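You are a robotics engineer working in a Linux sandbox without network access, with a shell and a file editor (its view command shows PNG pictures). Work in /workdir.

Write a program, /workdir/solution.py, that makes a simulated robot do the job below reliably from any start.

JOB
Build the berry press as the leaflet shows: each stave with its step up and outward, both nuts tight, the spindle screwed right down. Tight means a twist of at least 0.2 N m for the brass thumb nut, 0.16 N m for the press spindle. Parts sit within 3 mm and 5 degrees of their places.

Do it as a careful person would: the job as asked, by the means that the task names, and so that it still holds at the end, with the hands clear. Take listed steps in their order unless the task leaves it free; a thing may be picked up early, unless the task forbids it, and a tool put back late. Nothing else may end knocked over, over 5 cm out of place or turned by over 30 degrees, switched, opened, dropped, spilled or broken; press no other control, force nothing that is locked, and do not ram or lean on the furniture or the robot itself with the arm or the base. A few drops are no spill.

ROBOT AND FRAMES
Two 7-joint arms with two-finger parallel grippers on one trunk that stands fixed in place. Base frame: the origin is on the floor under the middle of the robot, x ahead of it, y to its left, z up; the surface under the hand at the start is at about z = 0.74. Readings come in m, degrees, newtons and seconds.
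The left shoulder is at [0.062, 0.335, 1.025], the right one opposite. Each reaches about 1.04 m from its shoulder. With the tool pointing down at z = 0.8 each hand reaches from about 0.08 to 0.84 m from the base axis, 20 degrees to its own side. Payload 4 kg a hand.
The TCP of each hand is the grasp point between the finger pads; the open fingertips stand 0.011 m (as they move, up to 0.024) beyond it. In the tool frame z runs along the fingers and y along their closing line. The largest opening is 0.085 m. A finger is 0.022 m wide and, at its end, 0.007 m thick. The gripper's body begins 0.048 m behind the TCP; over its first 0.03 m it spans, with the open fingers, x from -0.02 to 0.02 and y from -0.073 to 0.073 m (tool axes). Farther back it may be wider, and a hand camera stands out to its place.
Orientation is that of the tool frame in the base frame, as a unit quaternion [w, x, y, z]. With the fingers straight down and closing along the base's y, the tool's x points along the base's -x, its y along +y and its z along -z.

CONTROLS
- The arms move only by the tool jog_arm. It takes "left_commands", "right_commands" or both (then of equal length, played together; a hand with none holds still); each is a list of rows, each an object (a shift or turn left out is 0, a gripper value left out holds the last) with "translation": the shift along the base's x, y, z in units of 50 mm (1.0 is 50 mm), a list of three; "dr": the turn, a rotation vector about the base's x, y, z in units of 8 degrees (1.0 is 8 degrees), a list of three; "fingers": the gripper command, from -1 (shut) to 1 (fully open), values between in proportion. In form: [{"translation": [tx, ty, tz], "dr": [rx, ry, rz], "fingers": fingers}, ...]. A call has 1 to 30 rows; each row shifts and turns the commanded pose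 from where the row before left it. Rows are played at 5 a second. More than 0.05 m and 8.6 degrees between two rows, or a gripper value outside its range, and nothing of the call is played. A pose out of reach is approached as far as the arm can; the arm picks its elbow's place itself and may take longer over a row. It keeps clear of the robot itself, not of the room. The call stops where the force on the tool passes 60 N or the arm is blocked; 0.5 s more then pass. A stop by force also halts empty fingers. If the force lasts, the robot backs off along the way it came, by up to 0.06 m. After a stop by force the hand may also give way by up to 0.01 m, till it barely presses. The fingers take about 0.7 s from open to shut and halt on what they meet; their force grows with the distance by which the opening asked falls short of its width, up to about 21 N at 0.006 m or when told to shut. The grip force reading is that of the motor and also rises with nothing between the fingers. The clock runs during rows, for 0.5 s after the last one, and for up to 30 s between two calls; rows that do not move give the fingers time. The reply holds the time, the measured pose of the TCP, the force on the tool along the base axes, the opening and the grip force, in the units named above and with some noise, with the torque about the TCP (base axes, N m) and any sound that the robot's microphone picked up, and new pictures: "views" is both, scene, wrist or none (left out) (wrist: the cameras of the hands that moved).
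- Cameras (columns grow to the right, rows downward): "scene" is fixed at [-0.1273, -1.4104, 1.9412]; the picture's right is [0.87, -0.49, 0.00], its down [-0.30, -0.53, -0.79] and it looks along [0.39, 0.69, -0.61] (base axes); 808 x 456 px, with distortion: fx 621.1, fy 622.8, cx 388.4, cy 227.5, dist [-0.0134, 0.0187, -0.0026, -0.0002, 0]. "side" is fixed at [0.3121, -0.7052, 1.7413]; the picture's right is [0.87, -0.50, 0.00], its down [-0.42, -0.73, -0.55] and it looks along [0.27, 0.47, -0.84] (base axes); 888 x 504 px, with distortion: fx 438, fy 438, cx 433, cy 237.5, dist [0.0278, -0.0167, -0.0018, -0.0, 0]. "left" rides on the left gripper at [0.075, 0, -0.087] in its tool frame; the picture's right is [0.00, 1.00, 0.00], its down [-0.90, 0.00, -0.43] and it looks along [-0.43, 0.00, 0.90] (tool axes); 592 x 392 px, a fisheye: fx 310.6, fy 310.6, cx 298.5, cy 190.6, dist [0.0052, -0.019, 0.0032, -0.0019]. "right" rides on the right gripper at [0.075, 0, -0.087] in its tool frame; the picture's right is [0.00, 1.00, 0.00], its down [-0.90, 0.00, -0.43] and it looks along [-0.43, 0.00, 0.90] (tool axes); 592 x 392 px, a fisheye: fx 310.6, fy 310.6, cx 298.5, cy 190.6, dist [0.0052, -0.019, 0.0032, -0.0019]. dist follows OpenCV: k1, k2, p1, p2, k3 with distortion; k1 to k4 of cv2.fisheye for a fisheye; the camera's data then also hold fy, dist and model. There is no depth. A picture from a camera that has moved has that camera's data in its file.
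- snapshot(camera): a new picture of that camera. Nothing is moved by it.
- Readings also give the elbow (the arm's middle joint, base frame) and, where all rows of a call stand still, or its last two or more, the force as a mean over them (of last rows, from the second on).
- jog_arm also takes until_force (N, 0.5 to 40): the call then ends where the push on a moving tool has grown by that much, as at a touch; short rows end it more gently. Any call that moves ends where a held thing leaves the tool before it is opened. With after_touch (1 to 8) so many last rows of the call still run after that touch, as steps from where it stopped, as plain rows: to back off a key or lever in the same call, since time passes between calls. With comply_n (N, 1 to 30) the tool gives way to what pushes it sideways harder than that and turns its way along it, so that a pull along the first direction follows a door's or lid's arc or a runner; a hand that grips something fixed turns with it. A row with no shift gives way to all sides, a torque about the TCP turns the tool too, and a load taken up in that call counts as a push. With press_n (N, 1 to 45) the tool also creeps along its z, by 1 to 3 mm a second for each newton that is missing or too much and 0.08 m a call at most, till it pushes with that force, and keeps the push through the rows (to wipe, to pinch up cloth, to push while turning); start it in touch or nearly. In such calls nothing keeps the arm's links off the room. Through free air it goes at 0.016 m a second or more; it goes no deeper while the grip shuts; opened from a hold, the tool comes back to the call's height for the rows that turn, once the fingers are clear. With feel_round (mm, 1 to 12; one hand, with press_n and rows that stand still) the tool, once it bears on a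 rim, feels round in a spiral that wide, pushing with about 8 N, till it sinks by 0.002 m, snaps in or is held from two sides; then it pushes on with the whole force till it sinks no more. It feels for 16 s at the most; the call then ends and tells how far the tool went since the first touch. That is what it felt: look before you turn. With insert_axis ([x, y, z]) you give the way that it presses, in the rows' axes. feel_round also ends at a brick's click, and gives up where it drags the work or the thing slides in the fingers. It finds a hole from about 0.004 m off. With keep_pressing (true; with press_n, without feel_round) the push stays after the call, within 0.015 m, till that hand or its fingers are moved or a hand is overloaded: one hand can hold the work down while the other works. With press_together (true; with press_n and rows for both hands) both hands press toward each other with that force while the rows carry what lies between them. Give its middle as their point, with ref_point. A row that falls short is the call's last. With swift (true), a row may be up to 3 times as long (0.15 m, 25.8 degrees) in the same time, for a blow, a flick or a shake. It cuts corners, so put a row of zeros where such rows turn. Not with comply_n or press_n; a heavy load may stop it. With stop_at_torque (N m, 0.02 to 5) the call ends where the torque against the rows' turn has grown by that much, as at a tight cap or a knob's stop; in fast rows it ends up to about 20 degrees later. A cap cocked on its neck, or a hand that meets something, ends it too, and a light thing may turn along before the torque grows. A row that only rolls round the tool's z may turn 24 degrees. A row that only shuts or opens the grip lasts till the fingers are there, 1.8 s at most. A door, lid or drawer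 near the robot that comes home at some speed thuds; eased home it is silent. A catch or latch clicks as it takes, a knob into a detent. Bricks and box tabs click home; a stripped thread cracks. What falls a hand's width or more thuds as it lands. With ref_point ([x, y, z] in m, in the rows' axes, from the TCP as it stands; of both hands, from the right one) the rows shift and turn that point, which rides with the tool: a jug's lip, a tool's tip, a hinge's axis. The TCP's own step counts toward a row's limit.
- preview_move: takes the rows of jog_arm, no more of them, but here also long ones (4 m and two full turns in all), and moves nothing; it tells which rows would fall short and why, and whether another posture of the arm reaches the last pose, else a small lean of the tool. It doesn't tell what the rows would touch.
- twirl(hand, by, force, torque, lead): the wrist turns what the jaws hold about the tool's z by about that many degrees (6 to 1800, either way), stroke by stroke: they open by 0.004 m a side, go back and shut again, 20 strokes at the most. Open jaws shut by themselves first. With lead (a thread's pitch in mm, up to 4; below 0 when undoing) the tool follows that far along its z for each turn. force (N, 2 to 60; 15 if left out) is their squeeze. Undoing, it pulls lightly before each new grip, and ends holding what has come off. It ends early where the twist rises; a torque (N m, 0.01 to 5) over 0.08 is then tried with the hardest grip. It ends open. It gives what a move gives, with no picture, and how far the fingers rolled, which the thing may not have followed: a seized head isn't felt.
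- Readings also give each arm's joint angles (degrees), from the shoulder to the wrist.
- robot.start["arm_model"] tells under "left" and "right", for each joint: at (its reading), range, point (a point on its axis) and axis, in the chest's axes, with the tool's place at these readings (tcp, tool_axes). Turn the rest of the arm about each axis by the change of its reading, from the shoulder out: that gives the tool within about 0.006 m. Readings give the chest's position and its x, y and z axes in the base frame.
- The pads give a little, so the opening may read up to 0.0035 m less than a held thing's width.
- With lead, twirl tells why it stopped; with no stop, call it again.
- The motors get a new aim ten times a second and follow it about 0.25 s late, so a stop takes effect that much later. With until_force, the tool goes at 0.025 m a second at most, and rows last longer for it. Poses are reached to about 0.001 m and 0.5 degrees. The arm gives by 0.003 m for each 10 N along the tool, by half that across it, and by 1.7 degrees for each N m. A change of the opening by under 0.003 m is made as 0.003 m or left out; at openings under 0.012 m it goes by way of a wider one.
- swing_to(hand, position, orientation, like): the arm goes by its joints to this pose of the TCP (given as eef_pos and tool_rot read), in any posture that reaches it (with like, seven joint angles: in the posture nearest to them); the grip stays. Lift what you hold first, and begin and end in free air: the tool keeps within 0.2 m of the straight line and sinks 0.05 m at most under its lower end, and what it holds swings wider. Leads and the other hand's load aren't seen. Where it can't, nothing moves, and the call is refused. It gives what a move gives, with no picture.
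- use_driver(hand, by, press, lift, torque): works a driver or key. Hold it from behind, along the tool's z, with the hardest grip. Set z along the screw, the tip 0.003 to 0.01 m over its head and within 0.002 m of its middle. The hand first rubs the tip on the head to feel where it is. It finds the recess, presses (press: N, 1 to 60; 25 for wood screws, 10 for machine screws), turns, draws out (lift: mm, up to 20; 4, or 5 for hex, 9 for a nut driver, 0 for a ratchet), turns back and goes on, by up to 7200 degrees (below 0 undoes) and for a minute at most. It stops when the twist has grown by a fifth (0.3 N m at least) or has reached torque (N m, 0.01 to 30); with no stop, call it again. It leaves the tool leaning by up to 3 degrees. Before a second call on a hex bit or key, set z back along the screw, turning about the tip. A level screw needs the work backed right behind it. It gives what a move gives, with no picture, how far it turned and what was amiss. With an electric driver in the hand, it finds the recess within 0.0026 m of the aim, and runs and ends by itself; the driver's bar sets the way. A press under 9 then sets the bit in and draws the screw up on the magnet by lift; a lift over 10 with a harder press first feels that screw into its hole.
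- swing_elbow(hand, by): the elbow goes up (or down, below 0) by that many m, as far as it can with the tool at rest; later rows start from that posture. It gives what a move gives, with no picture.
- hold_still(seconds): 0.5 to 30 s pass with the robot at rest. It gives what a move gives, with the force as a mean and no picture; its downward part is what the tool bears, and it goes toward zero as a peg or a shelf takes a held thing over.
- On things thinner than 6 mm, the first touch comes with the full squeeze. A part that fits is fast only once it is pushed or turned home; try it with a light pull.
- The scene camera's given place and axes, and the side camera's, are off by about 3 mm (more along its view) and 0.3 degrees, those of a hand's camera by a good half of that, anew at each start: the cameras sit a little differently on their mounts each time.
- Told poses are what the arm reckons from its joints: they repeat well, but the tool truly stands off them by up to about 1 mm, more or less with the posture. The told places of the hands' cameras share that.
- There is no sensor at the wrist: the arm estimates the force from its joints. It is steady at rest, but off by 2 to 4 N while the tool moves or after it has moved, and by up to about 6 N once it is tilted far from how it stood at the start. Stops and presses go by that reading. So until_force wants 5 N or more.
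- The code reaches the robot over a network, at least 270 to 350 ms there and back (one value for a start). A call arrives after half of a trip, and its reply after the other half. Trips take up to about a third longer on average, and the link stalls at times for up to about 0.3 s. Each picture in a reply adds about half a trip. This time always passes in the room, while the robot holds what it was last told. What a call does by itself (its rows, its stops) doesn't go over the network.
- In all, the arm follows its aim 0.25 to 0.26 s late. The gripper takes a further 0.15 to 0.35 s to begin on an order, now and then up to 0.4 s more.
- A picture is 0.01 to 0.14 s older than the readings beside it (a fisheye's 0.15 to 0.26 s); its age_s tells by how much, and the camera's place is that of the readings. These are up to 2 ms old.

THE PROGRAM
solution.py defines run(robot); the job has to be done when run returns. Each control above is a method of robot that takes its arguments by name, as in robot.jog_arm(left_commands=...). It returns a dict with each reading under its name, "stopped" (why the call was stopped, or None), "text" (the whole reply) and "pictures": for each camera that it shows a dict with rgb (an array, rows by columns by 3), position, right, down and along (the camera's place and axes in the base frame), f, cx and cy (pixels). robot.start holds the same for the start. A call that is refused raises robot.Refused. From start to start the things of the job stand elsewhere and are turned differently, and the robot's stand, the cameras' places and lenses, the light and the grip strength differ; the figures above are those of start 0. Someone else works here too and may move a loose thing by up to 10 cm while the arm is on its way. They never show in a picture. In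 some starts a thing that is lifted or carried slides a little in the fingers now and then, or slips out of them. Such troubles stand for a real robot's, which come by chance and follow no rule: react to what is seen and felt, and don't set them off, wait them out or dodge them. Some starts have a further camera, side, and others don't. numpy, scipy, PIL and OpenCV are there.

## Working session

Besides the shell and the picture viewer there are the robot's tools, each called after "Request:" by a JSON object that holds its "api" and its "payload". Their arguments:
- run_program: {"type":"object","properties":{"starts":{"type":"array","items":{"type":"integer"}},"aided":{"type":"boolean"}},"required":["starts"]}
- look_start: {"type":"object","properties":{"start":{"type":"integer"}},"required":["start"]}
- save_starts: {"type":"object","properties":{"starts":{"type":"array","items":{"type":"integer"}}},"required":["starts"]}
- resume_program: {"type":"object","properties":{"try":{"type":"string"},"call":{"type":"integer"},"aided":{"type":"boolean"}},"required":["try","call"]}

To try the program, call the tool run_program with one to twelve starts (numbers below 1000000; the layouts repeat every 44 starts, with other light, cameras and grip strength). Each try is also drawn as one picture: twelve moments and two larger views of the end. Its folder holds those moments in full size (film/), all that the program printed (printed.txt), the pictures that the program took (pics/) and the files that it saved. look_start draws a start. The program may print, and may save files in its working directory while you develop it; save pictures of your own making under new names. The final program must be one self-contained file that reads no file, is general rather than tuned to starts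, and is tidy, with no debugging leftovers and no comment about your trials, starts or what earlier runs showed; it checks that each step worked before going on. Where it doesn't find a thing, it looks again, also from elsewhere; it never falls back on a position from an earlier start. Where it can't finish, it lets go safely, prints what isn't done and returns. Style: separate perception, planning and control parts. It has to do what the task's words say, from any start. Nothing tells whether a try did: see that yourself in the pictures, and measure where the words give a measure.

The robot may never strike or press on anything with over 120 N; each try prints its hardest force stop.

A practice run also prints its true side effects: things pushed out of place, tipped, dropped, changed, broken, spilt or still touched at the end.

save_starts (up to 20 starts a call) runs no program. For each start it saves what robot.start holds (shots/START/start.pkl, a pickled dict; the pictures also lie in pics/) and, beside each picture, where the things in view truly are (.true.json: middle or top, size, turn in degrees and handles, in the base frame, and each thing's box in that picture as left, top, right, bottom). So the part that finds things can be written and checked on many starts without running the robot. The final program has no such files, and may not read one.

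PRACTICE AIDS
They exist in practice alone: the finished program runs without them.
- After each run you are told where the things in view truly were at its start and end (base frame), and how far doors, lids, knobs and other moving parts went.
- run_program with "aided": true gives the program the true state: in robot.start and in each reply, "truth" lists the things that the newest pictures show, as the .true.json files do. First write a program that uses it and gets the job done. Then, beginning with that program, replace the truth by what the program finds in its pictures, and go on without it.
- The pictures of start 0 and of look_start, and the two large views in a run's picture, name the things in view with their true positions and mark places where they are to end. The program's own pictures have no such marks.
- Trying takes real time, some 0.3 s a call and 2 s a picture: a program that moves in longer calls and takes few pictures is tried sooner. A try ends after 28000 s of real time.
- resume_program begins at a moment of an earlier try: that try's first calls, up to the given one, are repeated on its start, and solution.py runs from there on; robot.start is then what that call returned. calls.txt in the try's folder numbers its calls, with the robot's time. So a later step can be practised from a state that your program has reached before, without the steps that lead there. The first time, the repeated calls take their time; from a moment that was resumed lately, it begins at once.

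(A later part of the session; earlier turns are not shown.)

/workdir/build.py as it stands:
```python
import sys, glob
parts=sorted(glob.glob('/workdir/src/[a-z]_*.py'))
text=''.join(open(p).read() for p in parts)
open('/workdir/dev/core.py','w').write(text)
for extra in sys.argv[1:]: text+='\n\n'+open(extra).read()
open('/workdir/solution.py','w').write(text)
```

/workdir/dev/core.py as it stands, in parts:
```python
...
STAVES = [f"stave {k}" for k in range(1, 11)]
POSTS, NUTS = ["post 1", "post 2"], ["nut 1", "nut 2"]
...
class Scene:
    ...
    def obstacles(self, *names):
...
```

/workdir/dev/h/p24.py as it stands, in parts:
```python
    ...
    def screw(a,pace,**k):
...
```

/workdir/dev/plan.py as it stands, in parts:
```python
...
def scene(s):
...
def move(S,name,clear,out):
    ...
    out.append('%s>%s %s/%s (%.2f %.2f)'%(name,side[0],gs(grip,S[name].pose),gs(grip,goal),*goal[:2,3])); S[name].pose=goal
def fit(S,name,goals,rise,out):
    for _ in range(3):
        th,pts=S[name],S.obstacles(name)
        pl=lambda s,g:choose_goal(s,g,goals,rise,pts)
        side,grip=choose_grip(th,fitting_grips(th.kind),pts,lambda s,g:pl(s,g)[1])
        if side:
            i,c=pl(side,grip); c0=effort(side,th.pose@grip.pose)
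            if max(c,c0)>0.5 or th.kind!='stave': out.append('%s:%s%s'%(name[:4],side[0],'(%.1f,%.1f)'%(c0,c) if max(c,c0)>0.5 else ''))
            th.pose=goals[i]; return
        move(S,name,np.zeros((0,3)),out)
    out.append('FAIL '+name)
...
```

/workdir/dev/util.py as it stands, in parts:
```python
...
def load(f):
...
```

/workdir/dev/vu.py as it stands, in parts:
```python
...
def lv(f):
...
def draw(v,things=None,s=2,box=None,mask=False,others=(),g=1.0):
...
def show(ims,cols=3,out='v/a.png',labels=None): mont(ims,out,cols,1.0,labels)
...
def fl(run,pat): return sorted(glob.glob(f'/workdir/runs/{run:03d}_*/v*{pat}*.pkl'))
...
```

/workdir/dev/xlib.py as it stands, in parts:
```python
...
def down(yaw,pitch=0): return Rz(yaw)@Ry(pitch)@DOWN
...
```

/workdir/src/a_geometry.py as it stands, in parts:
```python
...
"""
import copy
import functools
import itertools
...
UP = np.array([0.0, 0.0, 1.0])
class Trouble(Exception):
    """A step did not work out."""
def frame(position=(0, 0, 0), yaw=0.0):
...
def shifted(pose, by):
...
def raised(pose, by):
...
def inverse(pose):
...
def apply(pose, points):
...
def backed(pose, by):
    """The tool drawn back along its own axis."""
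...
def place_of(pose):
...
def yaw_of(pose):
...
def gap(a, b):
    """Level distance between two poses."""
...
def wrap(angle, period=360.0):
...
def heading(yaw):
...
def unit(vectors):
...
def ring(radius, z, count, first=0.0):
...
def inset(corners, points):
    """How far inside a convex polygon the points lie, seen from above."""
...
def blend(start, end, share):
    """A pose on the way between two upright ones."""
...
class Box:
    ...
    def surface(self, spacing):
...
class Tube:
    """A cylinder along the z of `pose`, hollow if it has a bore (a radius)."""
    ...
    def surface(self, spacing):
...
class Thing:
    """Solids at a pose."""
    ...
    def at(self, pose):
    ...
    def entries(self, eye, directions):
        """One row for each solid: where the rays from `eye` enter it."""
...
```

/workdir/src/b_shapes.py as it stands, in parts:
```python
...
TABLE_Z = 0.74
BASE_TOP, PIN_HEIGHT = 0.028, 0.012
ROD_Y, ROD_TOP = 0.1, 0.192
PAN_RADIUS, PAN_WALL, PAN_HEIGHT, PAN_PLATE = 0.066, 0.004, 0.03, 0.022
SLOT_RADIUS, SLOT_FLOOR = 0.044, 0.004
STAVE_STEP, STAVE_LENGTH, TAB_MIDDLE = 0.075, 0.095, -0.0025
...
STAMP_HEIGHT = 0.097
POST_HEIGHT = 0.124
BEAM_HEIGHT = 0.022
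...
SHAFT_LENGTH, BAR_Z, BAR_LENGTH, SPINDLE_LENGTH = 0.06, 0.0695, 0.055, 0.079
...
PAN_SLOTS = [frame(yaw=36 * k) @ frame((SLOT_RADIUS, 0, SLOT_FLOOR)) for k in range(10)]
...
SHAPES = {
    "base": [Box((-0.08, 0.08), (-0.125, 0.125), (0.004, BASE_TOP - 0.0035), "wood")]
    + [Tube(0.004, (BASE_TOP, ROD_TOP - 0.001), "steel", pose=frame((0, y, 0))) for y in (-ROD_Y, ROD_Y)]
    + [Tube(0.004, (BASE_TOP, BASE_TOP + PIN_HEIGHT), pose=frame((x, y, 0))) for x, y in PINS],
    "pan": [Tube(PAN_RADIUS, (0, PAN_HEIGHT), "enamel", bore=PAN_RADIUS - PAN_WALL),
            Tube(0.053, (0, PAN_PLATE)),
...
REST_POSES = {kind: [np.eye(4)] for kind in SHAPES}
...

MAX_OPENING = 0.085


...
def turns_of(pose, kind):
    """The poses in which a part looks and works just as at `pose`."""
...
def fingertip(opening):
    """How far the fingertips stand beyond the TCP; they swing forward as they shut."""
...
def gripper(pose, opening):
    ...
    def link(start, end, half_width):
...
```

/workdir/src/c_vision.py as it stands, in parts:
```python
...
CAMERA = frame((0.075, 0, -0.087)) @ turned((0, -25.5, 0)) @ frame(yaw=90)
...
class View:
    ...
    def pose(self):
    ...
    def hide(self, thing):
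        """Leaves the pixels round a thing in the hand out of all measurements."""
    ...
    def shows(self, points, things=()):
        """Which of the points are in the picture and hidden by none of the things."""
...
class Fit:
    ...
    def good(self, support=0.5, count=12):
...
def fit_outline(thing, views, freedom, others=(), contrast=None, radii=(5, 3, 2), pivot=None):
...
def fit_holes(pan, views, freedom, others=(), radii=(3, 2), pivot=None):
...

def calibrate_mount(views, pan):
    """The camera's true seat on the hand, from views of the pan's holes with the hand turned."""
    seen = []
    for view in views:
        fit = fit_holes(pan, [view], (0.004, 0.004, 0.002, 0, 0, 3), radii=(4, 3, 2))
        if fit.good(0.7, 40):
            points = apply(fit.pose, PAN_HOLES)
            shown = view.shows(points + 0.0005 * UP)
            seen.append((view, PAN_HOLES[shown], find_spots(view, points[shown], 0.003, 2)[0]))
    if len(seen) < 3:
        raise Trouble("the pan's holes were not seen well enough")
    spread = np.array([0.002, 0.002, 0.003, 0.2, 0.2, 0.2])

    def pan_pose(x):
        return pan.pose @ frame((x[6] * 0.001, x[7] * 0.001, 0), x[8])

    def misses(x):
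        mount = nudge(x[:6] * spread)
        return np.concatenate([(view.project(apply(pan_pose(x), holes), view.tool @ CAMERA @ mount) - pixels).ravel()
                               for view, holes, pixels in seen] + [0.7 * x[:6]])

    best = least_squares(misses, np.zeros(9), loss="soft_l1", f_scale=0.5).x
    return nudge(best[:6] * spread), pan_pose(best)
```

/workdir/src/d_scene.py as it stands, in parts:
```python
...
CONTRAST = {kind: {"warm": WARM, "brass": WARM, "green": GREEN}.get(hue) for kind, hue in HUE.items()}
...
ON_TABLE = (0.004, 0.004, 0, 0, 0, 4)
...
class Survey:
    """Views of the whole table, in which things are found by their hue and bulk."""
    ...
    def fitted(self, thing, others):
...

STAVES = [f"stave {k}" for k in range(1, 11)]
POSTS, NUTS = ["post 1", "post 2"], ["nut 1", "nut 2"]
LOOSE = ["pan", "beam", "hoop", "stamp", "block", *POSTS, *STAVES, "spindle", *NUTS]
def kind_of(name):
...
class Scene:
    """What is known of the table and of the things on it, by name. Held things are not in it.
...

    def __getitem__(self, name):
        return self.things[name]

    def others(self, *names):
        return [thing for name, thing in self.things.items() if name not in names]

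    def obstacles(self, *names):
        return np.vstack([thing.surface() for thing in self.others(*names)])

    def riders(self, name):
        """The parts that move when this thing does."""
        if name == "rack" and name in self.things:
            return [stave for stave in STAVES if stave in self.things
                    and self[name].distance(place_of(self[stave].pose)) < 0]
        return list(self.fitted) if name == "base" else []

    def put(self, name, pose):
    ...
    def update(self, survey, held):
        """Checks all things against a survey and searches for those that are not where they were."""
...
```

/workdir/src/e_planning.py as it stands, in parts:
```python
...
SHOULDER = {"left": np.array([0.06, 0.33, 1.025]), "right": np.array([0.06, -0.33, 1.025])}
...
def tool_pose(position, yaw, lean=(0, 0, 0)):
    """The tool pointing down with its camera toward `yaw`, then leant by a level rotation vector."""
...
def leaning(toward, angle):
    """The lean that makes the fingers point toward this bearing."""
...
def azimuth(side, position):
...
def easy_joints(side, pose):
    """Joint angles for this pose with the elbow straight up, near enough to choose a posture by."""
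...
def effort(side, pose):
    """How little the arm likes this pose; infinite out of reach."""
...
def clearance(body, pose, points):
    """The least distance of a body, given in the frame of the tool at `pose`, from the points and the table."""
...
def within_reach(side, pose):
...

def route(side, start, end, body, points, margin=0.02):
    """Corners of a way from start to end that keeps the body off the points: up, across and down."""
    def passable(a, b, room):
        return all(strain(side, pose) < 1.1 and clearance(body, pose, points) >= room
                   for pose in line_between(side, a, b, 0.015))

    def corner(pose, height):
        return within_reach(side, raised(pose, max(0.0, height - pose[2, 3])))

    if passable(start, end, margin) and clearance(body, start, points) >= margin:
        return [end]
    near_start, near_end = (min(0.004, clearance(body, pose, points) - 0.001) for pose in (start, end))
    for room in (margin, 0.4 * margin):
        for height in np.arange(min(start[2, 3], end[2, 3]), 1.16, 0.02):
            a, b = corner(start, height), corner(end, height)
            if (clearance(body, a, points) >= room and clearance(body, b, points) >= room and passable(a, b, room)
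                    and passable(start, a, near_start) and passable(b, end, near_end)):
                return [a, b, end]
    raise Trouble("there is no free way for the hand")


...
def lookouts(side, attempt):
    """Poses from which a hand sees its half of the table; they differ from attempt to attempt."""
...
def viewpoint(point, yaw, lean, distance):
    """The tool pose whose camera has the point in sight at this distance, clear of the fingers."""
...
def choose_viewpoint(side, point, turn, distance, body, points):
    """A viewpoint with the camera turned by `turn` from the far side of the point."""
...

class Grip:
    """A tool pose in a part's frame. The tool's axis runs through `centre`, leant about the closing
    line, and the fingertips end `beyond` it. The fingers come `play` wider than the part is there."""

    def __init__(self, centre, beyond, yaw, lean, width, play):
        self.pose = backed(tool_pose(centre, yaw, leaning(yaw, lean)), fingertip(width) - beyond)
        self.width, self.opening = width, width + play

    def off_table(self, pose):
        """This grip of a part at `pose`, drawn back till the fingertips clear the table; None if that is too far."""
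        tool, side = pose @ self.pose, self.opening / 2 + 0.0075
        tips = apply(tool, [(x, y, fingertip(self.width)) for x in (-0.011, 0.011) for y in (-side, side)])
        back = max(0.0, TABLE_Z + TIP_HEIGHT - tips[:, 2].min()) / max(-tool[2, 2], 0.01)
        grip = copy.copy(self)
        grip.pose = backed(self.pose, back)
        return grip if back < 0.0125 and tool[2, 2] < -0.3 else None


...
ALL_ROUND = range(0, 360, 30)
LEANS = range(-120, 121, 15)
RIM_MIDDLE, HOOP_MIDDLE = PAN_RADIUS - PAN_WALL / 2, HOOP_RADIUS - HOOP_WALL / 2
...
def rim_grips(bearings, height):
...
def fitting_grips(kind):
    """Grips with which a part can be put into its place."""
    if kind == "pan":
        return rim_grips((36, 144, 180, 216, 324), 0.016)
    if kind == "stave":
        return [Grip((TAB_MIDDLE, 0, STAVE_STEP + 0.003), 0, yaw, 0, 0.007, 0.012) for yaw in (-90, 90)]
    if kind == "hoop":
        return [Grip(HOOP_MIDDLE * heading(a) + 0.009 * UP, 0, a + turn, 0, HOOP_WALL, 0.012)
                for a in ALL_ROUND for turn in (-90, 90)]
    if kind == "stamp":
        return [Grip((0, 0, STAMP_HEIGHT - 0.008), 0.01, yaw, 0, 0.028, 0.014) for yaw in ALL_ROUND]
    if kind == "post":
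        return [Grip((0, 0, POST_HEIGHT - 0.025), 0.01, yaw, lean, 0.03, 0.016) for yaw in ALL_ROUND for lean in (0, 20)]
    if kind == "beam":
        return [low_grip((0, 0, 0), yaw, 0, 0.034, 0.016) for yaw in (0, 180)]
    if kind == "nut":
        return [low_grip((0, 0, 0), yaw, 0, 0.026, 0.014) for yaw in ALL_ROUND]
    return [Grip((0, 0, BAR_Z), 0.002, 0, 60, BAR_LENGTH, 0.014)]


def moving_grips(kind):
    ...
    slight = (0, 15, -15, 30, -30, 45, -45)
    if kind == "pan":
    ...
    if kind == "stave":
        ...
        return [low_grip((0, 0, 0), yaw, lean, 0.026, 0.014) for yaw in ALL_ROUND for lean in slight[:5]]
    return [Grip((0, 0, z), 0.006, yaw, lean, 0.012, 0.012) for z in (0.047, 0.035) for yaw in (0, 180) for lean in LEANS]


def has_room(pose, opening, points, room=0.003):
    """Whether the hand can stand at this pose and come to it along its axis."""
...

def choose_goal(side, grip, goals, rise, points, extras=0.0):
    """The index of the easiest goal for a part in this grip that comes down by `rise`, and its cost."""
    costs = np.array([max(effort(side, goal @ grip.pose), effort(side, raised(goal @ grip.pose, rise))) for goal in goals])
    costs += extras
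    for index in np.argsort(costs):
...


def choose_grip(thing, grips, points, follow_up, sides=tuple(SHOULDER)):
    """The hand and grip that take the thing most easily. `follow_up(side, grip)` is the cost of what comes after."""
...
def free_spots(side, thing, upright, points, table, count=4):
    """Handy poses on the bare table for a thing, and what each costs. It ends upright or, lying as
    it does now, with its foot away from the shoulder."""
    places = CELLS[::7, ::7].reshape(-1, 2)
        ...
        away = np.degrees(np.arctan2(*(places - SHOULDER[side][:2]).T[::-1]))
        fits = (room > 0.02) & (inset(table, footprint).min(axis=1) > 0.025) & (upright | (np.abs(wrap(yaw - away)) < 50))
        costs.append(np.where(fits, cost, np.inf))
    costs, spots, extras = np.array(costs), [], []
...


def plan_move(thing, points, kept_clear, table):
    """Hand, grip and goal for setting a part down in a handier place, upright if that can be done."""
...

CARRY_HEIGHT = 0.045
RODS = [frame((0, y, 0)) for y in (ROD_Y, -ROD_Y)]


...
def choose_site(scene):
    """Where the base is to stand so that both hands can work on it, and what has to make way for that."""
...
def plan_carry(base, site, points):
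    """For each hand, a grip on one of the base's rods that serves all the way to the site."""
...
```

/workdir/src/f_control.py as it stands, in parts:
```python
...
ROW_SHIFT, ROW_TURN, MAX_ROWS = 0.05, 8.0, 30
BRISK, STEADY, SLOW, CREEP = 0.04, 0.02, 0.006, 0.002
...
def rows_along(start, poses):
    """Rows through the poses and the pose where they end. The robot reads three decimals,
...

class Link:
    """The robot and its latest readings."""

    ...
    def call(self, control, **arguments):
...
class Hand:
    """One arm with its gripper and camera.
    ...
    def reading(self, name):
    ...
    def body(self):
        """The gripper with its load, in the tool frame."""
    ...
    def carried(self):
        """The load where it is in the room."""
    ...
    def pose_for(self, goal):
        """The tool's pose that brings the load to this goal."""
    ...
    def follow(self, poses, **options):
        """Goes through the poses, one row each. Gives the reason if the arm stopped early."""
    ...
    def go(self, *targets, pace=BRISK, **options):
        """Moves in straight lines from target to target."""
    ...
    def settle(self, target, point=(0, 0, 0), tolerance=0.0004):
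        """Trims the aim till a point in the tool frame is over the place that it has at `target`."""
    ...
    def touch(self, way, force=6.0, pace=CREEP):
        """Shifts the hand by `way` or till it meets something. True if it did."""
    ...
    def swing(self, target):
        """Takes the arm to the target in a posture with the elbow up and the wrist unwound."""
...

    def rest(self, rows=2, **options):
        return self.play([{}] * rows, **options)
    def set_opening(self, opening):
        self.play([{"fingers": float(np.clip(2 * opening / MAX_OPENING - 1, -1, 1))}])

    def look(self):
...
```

```bash
cd /workdir; python3 build.py >/dev/null; cat > dev/t.py <<'E'
from plan import *
for s in (7,1,20):
    S=scene(s); site,names=choose_site(S); b=S['base']; b.pose=site; P=site@frame((0,0,BASE_TOP))
    S['pan'].pose=P
    for n,k in zip(STAVES,(3,4,5,6,7,8,9,0,1,2)): S[n].pose=P@PAN_SLOTS[k]
    S['hoop'].pose=raised(P,0.079); S['stamp'].pose=raised(P,PAN_PLATE)
    for n,r in zip(POSTS,RODS): S[n].pose=P@r
    S['beam'].pose=P@frame((0,0,POST_HEIGHT),90)
    for n,r in zip(NUTS,RODS): S[n].pose=site@r@frame((0,0,0.174))
    pts=S.obstacles('spindle'); goals=turns_of(site@frame((0,0,0.174)),'spindle')
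    print(s,ps(site),ps(S['spindle'].pose),ps(S['block'].pose))
    for yaw,lean in ((0,50),(0,55),(0,60),(0,70),(180,-45),(180,-60)):
        g=Grip((0,0,BAR_Z),0.002,yaw,lean,BAR_LENGTH,0.014)
        for side in ('right',):
            print(yaw,lean,side,[('%.1f%s'%(max(effort(side,G@g.pose),effort(side,raised(G@g.pose,0.03))),'' if has_room(G@g.pose,0.064,pts) else 'x')) for G in goals], 'pick',g.off_table(S['spindle'].pose) is not None, '%.1f'%effort(side,S['spindle'].pose@g.pose),has_room(S['spindle'].pose@g.pose,0.069,pts))
E
cd dev; python3 t.py
```

```text
7 [0.5600 -0.0400 0.7400 y160.9 t0.0] [0.6999 -0.6104 0.7460 y61.6 t86.7] [0.5749 -0.4232 0.7400 y0.0 t0.0]
0 50 right ['inf', 'inf', 'inf', 'inf', 'inf', '0.5', '0.4', '0.4', 'inf', '0.4', '0.5', '1.3'] pick True inf True
0 55 right ['inf', 'inf', 'inf', 'inf', 'inf', '0.6', '0.5', 'inf', 'inf', '0.5', '0.5', 'inf'] pick True inf True
0 60 right ['inf', 'inf', 'inf', 'inf', 'inf', '0.6', '0.6', 'inf', 'inf', '0.7', '0.6', 'inf'] pick True inf True
0 70 right ['inf', 'inf', 'inf', 'inf', 'inf', '0.9', '1.0', 'inf', 'inf', '1.2', '0.9', 'inf'] pick True inf True
180 -45 right ['inf', 'inf', 'inf', 'inf', 'inf', '0.4', '0.4', '0.5', '0.8', '0.4', '0.4', '0.9'] pick True inf True
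180 -60 right ['inf', 'inf', 'inf', 'inf', 'inf', '0.6', '0.6', 'inf', 'inf', '0.6', '0.6', 'inf'] pick True inf True
1 [0.4500 0.0000 0.7400 y178.9 t0.0] [0.3905 -0.4794 0.7460 y158.1 t86.7] [0.3938 -0.4129 0.7400 y80.9 t0.0]
0 50 right ['inf', 'inf', 'inf', 'inf', '0.7', '0.5', '0.4', 'inf', '0.4', '0.4', '0.5', '1.3'] pick True inf True
0 55 right ['inf', 'inf', 'inf', 'inf', '0.9', '0.6', '0.6', 'inf', 'inf', '0.6', '0.6', 'inf'] pick True inf True
0 60 right ['inf', 'inf', 'inf', 'inf', '1.3', '0.7', '0.8', 'inf', 'inf', '0.7', '0.7', 'inf'] pick True inf True
0 70 right ['inf', 'inf', 'inf', 'inf', 'inf', '1.0', '1.4', 'inf', 'inf', '1.2', '1.0', 'inf'] pick True inf True
180 -45 right ['inf', 'inf', 'inf', 'inf', '0.4', '0.4', '0.4', '0.7', '0.5', '0.4', '0.4', '0.8'] pick True inf True
180 -60 right ['inf', 'inf', 'inf', 'inf', '1.1', '0.6', '0.6', 'inf', 'inf', '0.6', '0.6', 'inf'] pick True inf True
20 [0.4800 -0.0200 0.7400 y178.5 t0.0] [0.4504 -0.4511 0.7460 y70.8 t86.7] [0.5103 -0.4387 0.7400 y76.0 t0.0]
0 50 right ['inf', 'inf', 'inf', 'inf', '0.6', '0.5', '0.4', 'inf', '0.4', '0.4', '0.5', 'inf'] pick True 0.2 True
0 55 right ['inf', 'inf', 'inf', 'inf', '0.8', '0.6', '0.5', 'inf', '0.6', '0.5', '0.6', 'inf'] pick True 0.2 False
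0 60 right ['inf', 'inf', 'inf', 'inf', '1.0', '0.7', '0.8', 'inf', 'inf', '0.7', '0.7', 'inf'] pick True 0.1 False
0 70 right ['inf', 'inf', 'inf', 'inf', '1.7', '1.0', '1.4', 'inf', 'inf', '1.2', '1.0', 'inf'] pick True 0.1 False
180 -45 right ['inf', 'inf', 'inf', 'inf', '0.3', '0.4', '0.4', '1.0', '0.5', '0.4', '0.3', '1.3'] pick True 0.9 True
180 -60 right ['inf', 'inf', 'inf', 'inf', '0.9', '0.6', '0.6', 'inf', 'inf', '0.6', '0.6', 'inf'] pick True 0.5 False
```

```bash
cd /workdir/dev
ls ../runs/029_*/ ../runs/030_* ../runs/025_* | grep -v png | head -60; cat > t.py <<'E'
from vu import *
ims=[]
for f in fl(29,'')[-2:]+fl(30,'')[:4]:
    v=lv(f); print(f,[t.kind for t in v.things][-2:]); ims.append(draw(v,[],s=1))
show(ims,3)
E
python3 t.py
```

```text
../runs/025_start5:
calls.txt
film
log.txt
pics
printed.txt
s_beam.pkl
s_nutover.pkl
solution.py
v410_l.pkl
v412_l.pkl
v416_r.pkl
v422_r.pkl
v424_r.pkl
v434_r.pkl
v438_l.pkl
v445_l.pkl
v447_l.pkl
v453_l.pkl

../runs/029_start5/:
calls.txt
film
log.txt
pics
printed.txt
s_spover.pkl
solution.py
v477_r.pkl
v485_r.pkl
v487_r.pkl

../runs/030_start5:
calls.txt
film
log.txt
pics
printed.txt
s_spin.pkl
s_sploose.pkl
solution.py
v490_l.pkl
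v491_r.pkl
v498_l.pkl
v499_r.pkl
v502_l.pkl
v503_r.pkl
/workdir/runs/029_start5/v485_r.pkl ['nut', 'spindle']
/workdir/runs/029_start5/v487_r.pkl ['nut', 'spindle']
/workdir/runs/030_start5/v490_l.pkl ['nut', 'spindle']
/workdir/runs/030_start5/v491_r.pkl ['nut', 'spindle']
/workdir/runs/030_start5/v498_l.pkl ['nut', 'spindle']
/workdir/runs/030_start5/v499_r.pkl ['nut', 'spindle']
```

View /workdir/v/a.png

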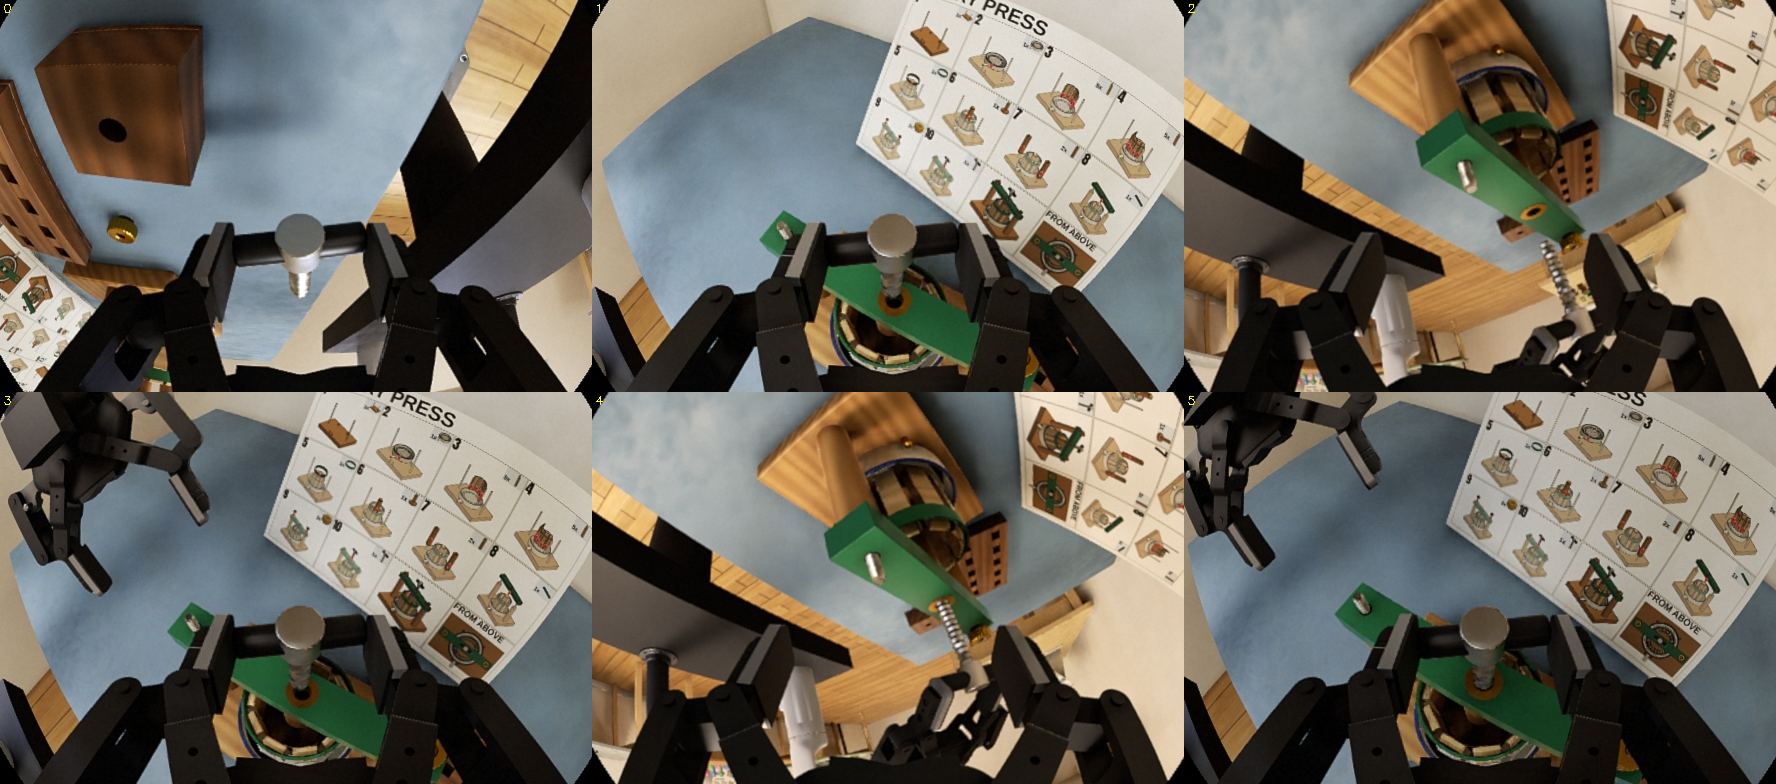

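```bash
cd /workdir; python3 - <<'E'
import re
def sub(f,a,b,n=1):
    s=open(f).read(); assert s.count(a)>=1,(f,a); open(f,'w').write(s.replace(a,b,n))
# shapes
sub('src/b_shapes.py','''MAX_OPENING = 0.085
''','''BUSH = Tube(0.0125, (BEAM_HEIGHT, BEAM_HEIGHT + 0.0001), "brass", bore=0.006)
RODS = [frame((0, y, 0)) for y in (ROD_Y, -ROD_Y)]
NUT_PITCH, SPINDLE_PITCH = 0.00125, 0.005
MAX_OPENING = 0.085
''')
sub('src/e_planning.py','''RODS = [frame((0, y, 0)) for y in (ROD_Y, -ROD_Y)]
''','')
# perception: close looks
sub('src/d_scene.py','''STAVES = [f"stave''','''DETAILS = {"base": SHAPES["base"][1:3], "beam": [BUSH]}
IN_HAND = {"stave": (0.0015, 0.0008, 0.001, 1, 2, 0.5), "post": (0.002, 0.001, 0.002, 1, 3, 0),
           "stamp": (0.002, 0.001, 0.002, 1, 3, 0), "beam": (0.002, 0.001, 0.001, 1, 2, 1),
           "hoop": (0.002, 0.002, 0.002, 5, 5, 3), "pan": (0.003, 0.003, 0.003, 4, 4, 3),
           "nut": (0.002, 0.0005, 0.0005, 0, 0, 0), "spindle": (0.002, 0.002, 0.002, 2, 3, 8)}
NEAR, FAR = (8, 4, 3, 2), (20, 12, 8, 4, 3, 2)


def locate(thing, views, others):
    """Fits a thing that rests on something level, first as a whole and then by its finest marks."""
    pivot = frame(place_of(thing.pose))
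    if thing.kind == "pan":
        fit = fit_holes(thing, views, ON_TABLE, others, (4, 3, 2), pivot)
        if fit.good(0.7):
            return fit
        rim = fit_outline(thing, views, ON_TABLE, others, None, FAR, pivot).pose
        return max((fit_holes(thing.at(rim @ frame(yaw=turn)), views, ON_TABLE, others, (4, 3, 2))
                    for turn in (0, -7, 7, -14, 14)), key=lambda fit: fit.support)
    fit = fit_outline(thing, views, ON_TABLE, others, CONTRAST[thing.kind], NEAR, pivot)
    if not fit.good(0.6):
        fit = max(fit, fit_outline(thing, views, ON_TABLE, others, CONTRAST[thing.kind], FAR, pivot), key=lambda f: f.support)
    if thing.kind in DETAILS:
        details = Thing(thing.kind, fit.pose, DETAILS[thing.kind])
        fine = fit_outline(details, views, (0.001, 0.001, 0, 0, 0, 0.5 * (thing.kind == "base")), others, None, (3, 2))
        fit.pose = fine.pose if fine.good() else fit.pose
    return fit


def locate_held(thing, views, others):
    """Fits a part in the hand that took the first of the views."""
    tool, axis = views[0].tool, thing.pose[:3, 2]
    pivot = frame(apply(tool, (0, 0, fingertip(views[0].opening) - 0.008)))
    across = unit(np.cross(tool[:3, 1], axis))
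    pivot[:3, :3] = np.stack([across, np.cross(axis, across), axis], axis=1)
    best = None
    for slack, radii in ((1, (6, 4, 3, 2)), (3, FAR)):
        freedom = slack * np.array(IN_HAND[thing.kind])
        if thing.kind == "pan":
            start = thing if slack == 1 else thing.at(fit_outline(thing, views, freedom, others, None, radii, pivot).pose)
            fit = fit_holes(start, views, freedom, (), (6, 4, 3, 2), pivot)
        else:
            fit = fit_outline(thing, views, freedom, others, CONTRAST[thing.kind], radii, pivot)
        if best is None or fit.support > best.support + 0.05:
            best = fit
        if best.good(0.7):
            break
    return best


def locate_on_axis(thing, views, others):
    """Fits the height and turn of a nut or the spindle on its thread."""
    solids = [Tube(0.0128, (0.001, 0.0135), "brass")] if thing.kind == "nut" else thing.solids
    freedom = (0.0003, 0.0003, 0.005, 0, 0, 6 * (thing.kind == "spindle"))
    return max((fit_outline(Thing(thing.kind, raised(thing.pose, by), solids), views, freedom, others, None, (8, 5, 3, 2))
                for by in (0, -0.004, 0.004)), key=lambda fit: fit.support)


STAVES = [f"stave''')
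sub('src/d_scene.py','''    def __getitem__(self, name):
        return self.things[name]
''','''    def __getitem__(self, name):
        if name not in self.things:
            raise Trouble(f"the {name} has not been found")
        return self.things[name]
''')
sub('src/d_scene.py','''np.vstack([thing.surface() for thing in self.others(*names)])''','''np.vstack([np.zeros((0, 3)), *(thing.surface() for thing in self.others(*names))])''')
sub('src/d_scene.py','''        return list(self.fitted) if name == "base" else []
''','''        kinds = {"base": SHAPES, "pan": ("stave", "hoop", "stamp")}.get(name, ())
        return [part for part in self.fitted if kind_of(part) in kinds]
''')
# planning
sub('src/e_planning.py','''    return [Grip((0, 0, BAR_Z), 0.002, 0, 60, BAR_LENGTH, 0.014)]''','''    return [Grip((0, 0, BAR_Z), 0.002, 0, lean, BAR_LENGTH, 0.014) for lean in (50, 55, 60, 70)]''')
sub('src/e_planning.py','''    return [Grip((0, 0, z), 0.006, yaw, lean, 0.012, 0.012) for z in (0.047, 0.035) for yaw in (0, 180) for lean in LEANS]''','''    return [Grip((0, 0, z), 0.006, yaw, lean, 0.012, play) for z in (0.046, 0.035, 0.022) for yaw in (0, 180)
            for lean in LEANS for play in (0.012, 0.006) if abs(lean) > 50 or z < 0.04]''')
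sub('src/e_planning.py','''def choose_goal(side, grip, goals, rise, points, extras=0.0):
    """The index of the easiest goal for a part in this grip that comes down by `rise`, and its cost."""
    costs = np.array([max(effort(side, goal @ grip.pose), effort(side, raised(goal @ grip.pose, rise))) for goal in goals])
''','''def choose_goal(side, grip, goals, rise, points, extras=0.0, turn=0.0):
    """The index of the easiest goal for a part in this grip, and its cost. The part comes down
    by `rise` and is then turned by `turn` about its axis."""
    costs = np.array([max(effort(side, pose @ grip.pose) for pose in (raised(goal, rise), goal, goal @ frame(yaw=turn)))
                      for goal in goals])
''')
sub('src/e_planning.py','''    """Handy poses on the bare table for a thing, and what each costs. It ends upright or, lying as
    it does now, with its foot away from the shoulder."""''','''    """Handy poses on the bare table for a thing, and what each costs. It ends upright or lies as it
    does now: the spindle across the arm's way, other parts with their foot away from the shoulder."""''')
sub('src/e_planning.py','''        fits = (room > 0.02) & (inset(table, footprint).min(axis=1) > 0.025) & (upright | (np.abs(wrap(yaw - away)) < 50))
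''','''        askew = np.abs(np.abs(wrap(yaw - away)) - 90 * (thing.kind == "spindle"))
        fits = (room > 0.02) & (inset(table, footprint).min(axis=1) > 0.025) & (upright | (askew < 35))
''')
sub('src/e_planning.py','''    if passable(start, end, margin) and clearance(body, start, points) >= margin:
        return [end]
    near_start, near_end = (min(0.004, clearance(body, pose, points) - 0.001) for pose in (start, end))
    for room in (margin, 0.4 * margin):
        for height in np.arange(min(start[2, 3], end[2, 3]), 1.16, 0.02):
''','''    def overhang(pose):
        return pose[2, 3] - body.at(pose @ body.pose).surface(0.03)[:, 2].min()

    lowest = min(start[2, 3], end[2, 3])
    cruising = max(lowest, (TABLE_Z + CRUISE + max(overhang(start), overhang(end))) * (gap(start, end) > 0.15))
    if cruising == lowest and clearance(body, start, points) >= margin and passable(start, end, margin):
        return [end]
    near_start, near_end = (min(0.004, clearance(body, pose, points) - 0.001) for pose in (start, end))
    for room, first in ((margin, cruising), (0.4 * margin, lowest)):
        for height in np.arange(first, 1.16, 0.02):
''')
sub('src/e_planning.py','''    """Corners of a way from start to end that keeps the body off the points: up, across and down."""''','''    """Corners of a way from start to end that keeps the body off the points: up, across and down.
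    A long way passes over all loose things, since they may have been moved."""''')
sub('src/e_planning.py','''def route(side''','''CRUISE = POST_HEIGHT + 0.015


def route(side''')
sub('src/e_planning.py','''class Grip:''','''def choose_side_view(side, point, across, body, points, things):
    """A viewpoint with a low, free sight of the point, as square as may be to the bearing `across`; or None."""
    options = []
    for aside, lean, turn, distance in itertools.product(range(-75, 76, 25), (35, 45, 55), (0, -60, 60, -90, 90), (0.2, 0.25)):
        toward = azimuth(side, point) + aside
        pose = viewpoint(point, toward + turn, leaning(toward, lean), distance)
        sight = unit(point - place_of(pose @ CAMERA))
        options.append((effort(side, pose) + 2 * sight[2] ** 2 + (sight @ heading(across)) ** 2 + 2 * distance, pose))
    for cost, pose in sorted(options, key=lambda option: option[0]):
        eye = place_of(pose @ CAMERA)
        if (math.isfinite(cost) and clearance(body, pose, points) > 0.04
                and all(thing.entries(eye, (point - eye)[None]).min() > 0.97 for thing in things)):
            return pose
    return None


class Grip:''')
E
cat > src/g_skills.py <<'E'


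PARK = {"left": tool_pose((0.24, 0.5, 1.08), 45), "right": tool_pose((0.24, -0.5, 1.08), -45)}
HOVER = 0.05
SEARCH = np.vstack([[(0, 0, 0)] * 2, ring(1, 0, 4), ring(1.5, 0, 4, 45), ring(2.2, 0, 8)])


class Worker:
    """The two hands' skills: getting about, looking, taking, seating and letting go."""

    def __init__(self, robot):
        self.link = Link(robot)
        self.hands = {side: Hand(self.link, side) for side in SHOULDER}
        self.scene = Scene()
        self.surveys = 0

    # ---- Getting about

    def partner(self, hand):
        return self.hands["left" if hand.side == "right" else "right"]

    def surroundings(self, hand):
        other = self.partner(hand)
        return np.vstack([self.scene.obstacles(), other.body.at(other.pose).surface(0.012)])

    def travel(self, hand, target):
        hand.move(*route(hand.side, hand.aim, target, hand.body, self.surroundings(hand)))

    def park(self, hand):
        if gap(hand.aim, PARK[hand.side]) > 0.02:
            self.travel(hand, PARK[hand.side])
        if np.abs(wrap(np.subtract(hand.reading("joint angles"), easy_joints(hand.side, hand.aim)))).max() > 50:
            hand.swing(PARK[hand.side])

    def use(self, side):
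        """This hand, with the other one out of its way."""
        hand = self.hands[side]
        self.park(self.partner(hand))
        return hand

    def swing_clear(self, hand):
        """Parks a hand without a planned way: straight up, then by its joints."""
        hand.aim = hand.pose
        hand.go(within_reach(hand.side, raised(hand.aim, max(0.0, PARK[hand.side][2, 3] - hand.aim[2, 3]))), pace=STEADY)
        hand.swing(PARK[hand.side])

    def withdraw(self, hand):
        """Takes a hand out of wherever it was stopped."""
        hand.aim = hand.pose
        if hand.load and not hand.holds(hand.grip.width):
            hand.load = None
        try:
            self.park(hand)
        except Trouble:
            self.swing_clear(hand)

    # ---- Looking

    def survey(self):
        """Looks over the whole table with both hands, each time from other places."""
        views = []
        for side in SHOULDER:
            hand = self.use(side)
            if not hand.load:
                hand.set_opening(MAX_OPENING)
            for pose in lookouts(side, self.surveys):
                if clearance(hand.body, pose, self.scene.obstacles()) > 0.021:
                    self.travel(hand, pose)
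                    views.append(hand.look())
                    if hand.load:
                        views[-1].hide(hand.carried)
        self.surveys += 1
        self.scene.update(Survey(views), [hand.load_name for hand in self.hands.values() if hand.load])

    def look_round(self, hand, point, distance=0.25, turns=(-45, 45)):
        """Views of a point with the empty hand turned these ways."""
        hand.set_opening(MAX_OPENING)
        views = []
        for turn in turns:
            self.travel(hand, choose_viewpoint(hand.side, point, turn, distance, hand.body, self.surroundings(hand)))
            views.append(hand.look())
        return views

    def calibrate(self, hand):
        """Finds how the hand's camera sits on its mount, from the holes of the empty pan."""
        pan = self.scene["pan"]
        views = self.look_round(hand, apply(pan.pose, (0, 0, PAN_PLATE)), turns=(-85, 0, 85))
        self.measure("pan", views)
        hand.mount, pan.pose = calibrate_mount(views, pan, self.scene.others("pan"))

    def measure(self, name, views):
        """Corrects a thing's pose in the scene from close views."""
        held = [hand.carried for hand in self.hands.values() if hand.load]
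        fit = locate(self.scene[name], views, self.scene.others(name) + held)
        if not fit.good(0.4):
            raise Trouble(f"the {name} is not seen where it was")
        self.scene.put(name, fit.pose)

    def measure_load(self, hand, views):
        """Corrects how the load sits in the fingers; the first view is the hand's own."""
        if not hand.holds(hand.grip.width):
            raise Trouble(f"the {hand.load_name} has slipped out of the fingers")
        tool = views[0].tool
        fit = locate_held(hand.load.at(tool @ hand.load.pose), views, self.scene.others())
        if fit.good(0.4):
            hand.load.pose = inverse(tool) @ fit.pose

    # ---- Taking and letting go

    def reach_for(self, hand, name, grip):
        """Brings the open fingers round a thing after a close look at it."""
        thing = self.scene[name]
        hand.set_opening(grip.opening)
        self.travel(hand, within_reach(hand.side, backed(thing.pose @ grip.pose, HOVER)))
        self.measure(name, [hand.look()])
        pose = thing.pose @ grip.pose
        in_gutter = thing.kind == "pan" and grip.pose[2, 3] - fingertip(grip.width) < PAN_PLATE
        near = backed(pose, 0.022)
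        hand.move(near)
        hand.settle(near)
        if hand.touch((0.013 if in_gutter else 0.022) * pose[:3, 2], 10, SLOW):
            hand.move(backed(hand.aim, HOVER), pace=STEADY)
            raise Trouble(f"the fingers met something on the way to the {name}")
        if in_gutter:
            # The gutter is barely wider than a finger: this draws the rim along till it fits in.
            pull = 0.0055 * unit((place_of(pose) - place_of(thing.pose)) * (1, 1, 0))
            hand.go(shifted(hand.aim, pull), pace=CREEP)
            hand.touch(-0.009 * UP)
            thing.pose = shifted(thing.pose, pull)

    def close_on(self, hand, name, grip):
        hand.set_opening(0)
        if not hand.holds(grip.width):
            hand.set_opening(grip.opening)
            hand.move(backed(hand.aim, HOVER), pace=STEADY)
            raise Trouble(f"the fingers did not get hold of the {name}")
        thing = self.scene.things.pop(name)
        miss = inverse(hand.pose) @ thing.pose @ grip.pose
        held = frame((miss[0, 3], 0, miss[2, 3])) @ inverse(grip.pose)
        hand.load, hand.load_name, hand.grip = thing.at(held), name, grip

    def take(self, hand, name, grip):
        """Grips a thing, lifts it and sees how it sits in the fingers."""
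        in_rack = name in self.scene.riders("rack")
        self.reach_for(hand, name, grip)
        self.close_on(hand, name, grip)
        hand.move(raised(hand.aim, 0.03), pace=0.01)
        if not in_rack:
            self.measure_load(hand, [hand.look()])

    def let_go(self, hand, pose=None, draw=0.035):
        """Opens and draws back. The scene gets the load at `pose`, else where the hand had it."""
        thing = hand.carried if pose is None else hand.load.at(pose)
        self.scene.things[hand.load_name], hand.load = thing, None
        hand.set_opening(hand.grip.width + 0.009)
        if thing.kind == "pan":
            hand.go(shifted(hand.aim, 0.002 * unit((place_of(hand.aim) - place_of(thing.pose)) * (1, 1, 0))))
        hand.move(backed(hand.aim, draw), pace=0.01)

    def set_down(self, hand, spot):
        """Puts the load on the table at this pose."""
        self.travel(hand, raised(hand.pose_for(spot), 0.035))
        self.measure_load(hand, [hand.look()])
        hand.move(raised(hand.pose_for(spot), 0.015), pace=STEADY)
        hand.touch(-0.025 * UP, pace=SLOW)
        self.let_go(hand, spot, HOVER)

    def set_aside(self, name, kept_clear=np.zeros((0, 3))):
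        """Moves a part to a handy, free place on the table, and stands it up if it lies."""
        side, grip, spot = plan_move(self.scene[name], self.scene.obstacles(name), kept_clear, self.scene.table)
        hand = self.use(side)
        self.take(hand, name, grip)
        self.set_down(hand, spot)

    def put_away(self, hand):
        """Sets down whatever the hand still holds."""
        self.use(hand.side)
        self.set_down(hand, plan_put_away(hand.side, hand.load, hand.grip, self.scene.obstacles(), self.scene.table))

    def seat(self, hand, line_up, entry, enough, step=0.001):
        """Lowers the load into a close fit, trying round about where it catches.

        `line_up()` looks and gives the load's goal. It can first catch at the height `entry`
        over that goal, and is taken to be in once it is less than `enough` over it.
        """
        for attempt, offset in enumerate(SEARCH):
            if attempt in (0, 1, 6, 10):
                goal = line_up()
            hover = raised(hand.pose_for(shifted(goal, offset * step)), entry + 0.003)
            hand.move(raised(hover, 0.003), hover, pace=0.01)
            hand.settle(hover, place_of(hand.load.pose))
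            hand.touch(-(entry + 0.003 - enough + 0.004) * UP)
            if hand.carried.pose[2, 3] - goal[2, 3] < enough:
                return goal
            hand.move(raised(hand.aim, hover[2, 3] + 0.003 - hand.aim[2, 3]), pace=SLOW)
        raise Trouble(f"the {hand.load_name} does not go into its place")

    def bottom_out(self, hand, goal):
        """Lowers the seated load till it rests, which has to be at its goal."""
        hand.touch(-(hand.carried.pose[2, 3] - goal[2, 3] + 0.006) * UP, 7, SLOW)
        if hand.carried.pose[2, 3] - goal[2, 3] > 0.003:
            raise Trouble(f"the {hand.load_name} does not go all the way down")

    # ---- Both hands together

    def carry(self, grips, poses, **options):
        """Both hands take the base through these poses. Gives the reason if they stopped early."""
        for first in range(0, len(poses), MAX_ROWS):
            plans = {side: rows_along(self.hands[side].aim, [pose @ grip for pose in poses[first:first + MAX_ROWS]])
                     for side, grip in grips.items()}
            stopped = self.link.call("jog_arm", **{f"{side}_commands": plans[side][0] for side in plans}, **options)["stopped"]
            for side, hand in self.hands.items():
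                hand.aim = hand.pose if stopped else plans[side][1]
            if stopped:
                return stopped
        return None

    def set_both(self, opening):
        self.link.call("jog_arm", **{f"{side}_commands": [finger_row(opening)] for side in SHOULDER})

    def carry_base(self, site):
        """Lifts the base by its two rods and sets it down at the site."""
        base = self.scene["base"]
        grips = plan_carry(base, site, self.scene.obstacles("base"))
        self.use("left")
        for side, grip in grips.items():
            self.reach_for(self.hands[side], "base", grip)
        start = base.pose
        holds = {side: inverse(start) @ hand.aim for side, hand in self.hands.items()}
        count = max(2, math.ceil(gap(start, site) / 0.008), math.ceil(abs(wrap(yaw_of(site) - yaw_of(start))) / 3))
        way = ([raised(start, z) for z in steps(0, CARRY_HEIGHT, 0.006)]
               + [raised(blend(start, site, share), CARRY_HEIGHT) for share in np.linspace(0, 1, count + 1)]
               + [raised(site, z) for z in steps(0.012, CARRY_HEIGHT, 0.006)[::-1]])
        self.set_both(0)
        stopped = "did not get hold of its rods"
        if all(hand.holds(0.008) for hand in self.hands.values()):
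            stopped = self.carry(holds, way)
            now = self.hands["left"].aim @ inverse(holds["left"])
            self.carry(holds, [raised(now, -z) for z in steps(0, now[2, 3] - TABLE_Z + 0.003, 0.002)], until_force=10)
        now = self.hands["left"].pose @ inverse(holds["left"])
        self.scene.put("base", frame((*now[:2, 3], TABLE_Z), yaw_of(now)))
        self.set_both(grips["left"].opening)
        for hand in self.hands.values():
            hand.move(backed(hand.aim, 0.06), pace=STEADY)
        if stopped:
            raise Trouble(f"the hands with the base {stopped}")
E
python3 - <<'E'
def sub(f,a,b,n=1):
    s=open(f).read(); assert s.count(a)>=1,(f,a); open(f,'w').write(s.replace(a,b,n))
sub('/workdir/src/f_control.py','''class Link:''','''def finger_row(opening):
    return {"fingers": float(np.clip(2 * opening / MAX_OPENING - 1, -1, 1))}


class Link:''')
sub('/workdir/src/f_control.py','''self.play([{"fingers": float(np.clip(2 * opening / MAX_OPENING - 1, -1, 1))}])''','''self.play([finger_row(opening)])''')
sub('/workdir/src/c_vision.py','def calibrate_mount(views, pan):','def calibrate_mount(views, pan, others):')
sub('/workdir/src/c_vision.py','0, 0, 3), radii=(4, 3, 2))','0, 0, 3), others, (4, 3, 2))')
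sub('/workdir/src/c_vision.py','shown = view.shows(points + 0.0005 * UP)','shown = view.shows(points + 0.0005 * UP, [pan.at(fit.pose), *others])')
sub('/workdir/src/e_planning.py','''CARRY_HEIGHT = 0.045''','''def plan_put_away(side, load, grip, points, table):
    """A goal on the table for a part that is in the hand."""
    thing = load.at(frame((*(SHOULDER[side][:2] + (0.42, 0)), TABLE_Z)) @ REST_POSES[load.kind][0])
    spots, costs = free_spots(side, thing, load.kind != "spindle", points, table)
    index = choose_goal(side, grip, spots, 0.04, points, costs)[0]
    if index is None:
        raise Trouble(f"there is no room to put the {load.kind} down")
    return spots[index]


CARRY_HEIGHT = 0.045''')
E
cat > src/h_job.py <<'E'


# =====================================================================================
# The job
# =====================================================================================

ATTEMPTS = 5
REAR_SLOTS, FRONT_SLOTS = (3, 4, 5, 6, 7), (8, 9, 0, 1, 2)
ON_BASE = frame((0, 0, BASE_TOP))
NUT_SEAT = BASE_TOP + POST_HEIGHT + BEAM_HEIGHT
SPINDLE_SEAT = BASE_TOP + PAN_PLATE + STAMP_HEIGHT
NUT_TORQUE, SPINDLE_TORQUE = 0.33, 0.22


class Job(Worker):
    """The leaflet's steps. Each can be taken again after a mishap."""

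    def steps(self):
        return [("finding the parts", self.find_parts),
                ("placing the base", self.place_base),
                ("the pan", self.fit_pan),
                ("centring the pan", self.centre_pan),
                *((f"the stave in slot {slot + 1}", functools.partial(self.fit_stave, slot)) for slot in REAR_SLOTS + FRONT_SLOTS),
                ("the hoop", self.fit_hoop),
                ("the stamp", self.fit_stamp),
                *((f"post {k + 1}", functools.partial(self.fit_post, rod)) for k, rod in enumerate(RODS)),
                ("the beam", self.fit_beam),
                *((f"{verb} nut {k + 1}", functools.partial(step, rod)) for k, rod in enumerate(RODS)
                  for verb, step in (("starting", self.start_nut), ("tightening", self.tighten_nut))),
                ("starting the spindle", self.start_spindle),
                ("screwing the spindle down", self.screw_spindle)]

    def persist(self, step):
        """Takes a step; after a mishap it sorts things out and tries again."""
        for attempt in range(ATTEMPTS):
            try:
                if attempt:
                    self.recover()
                return step()
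            except Trouble as trouble:
                print(f"Trouble: {trouble}.")
        raise Trouble(f"it failed {ATTEMPTS} times")

    def recover(self):
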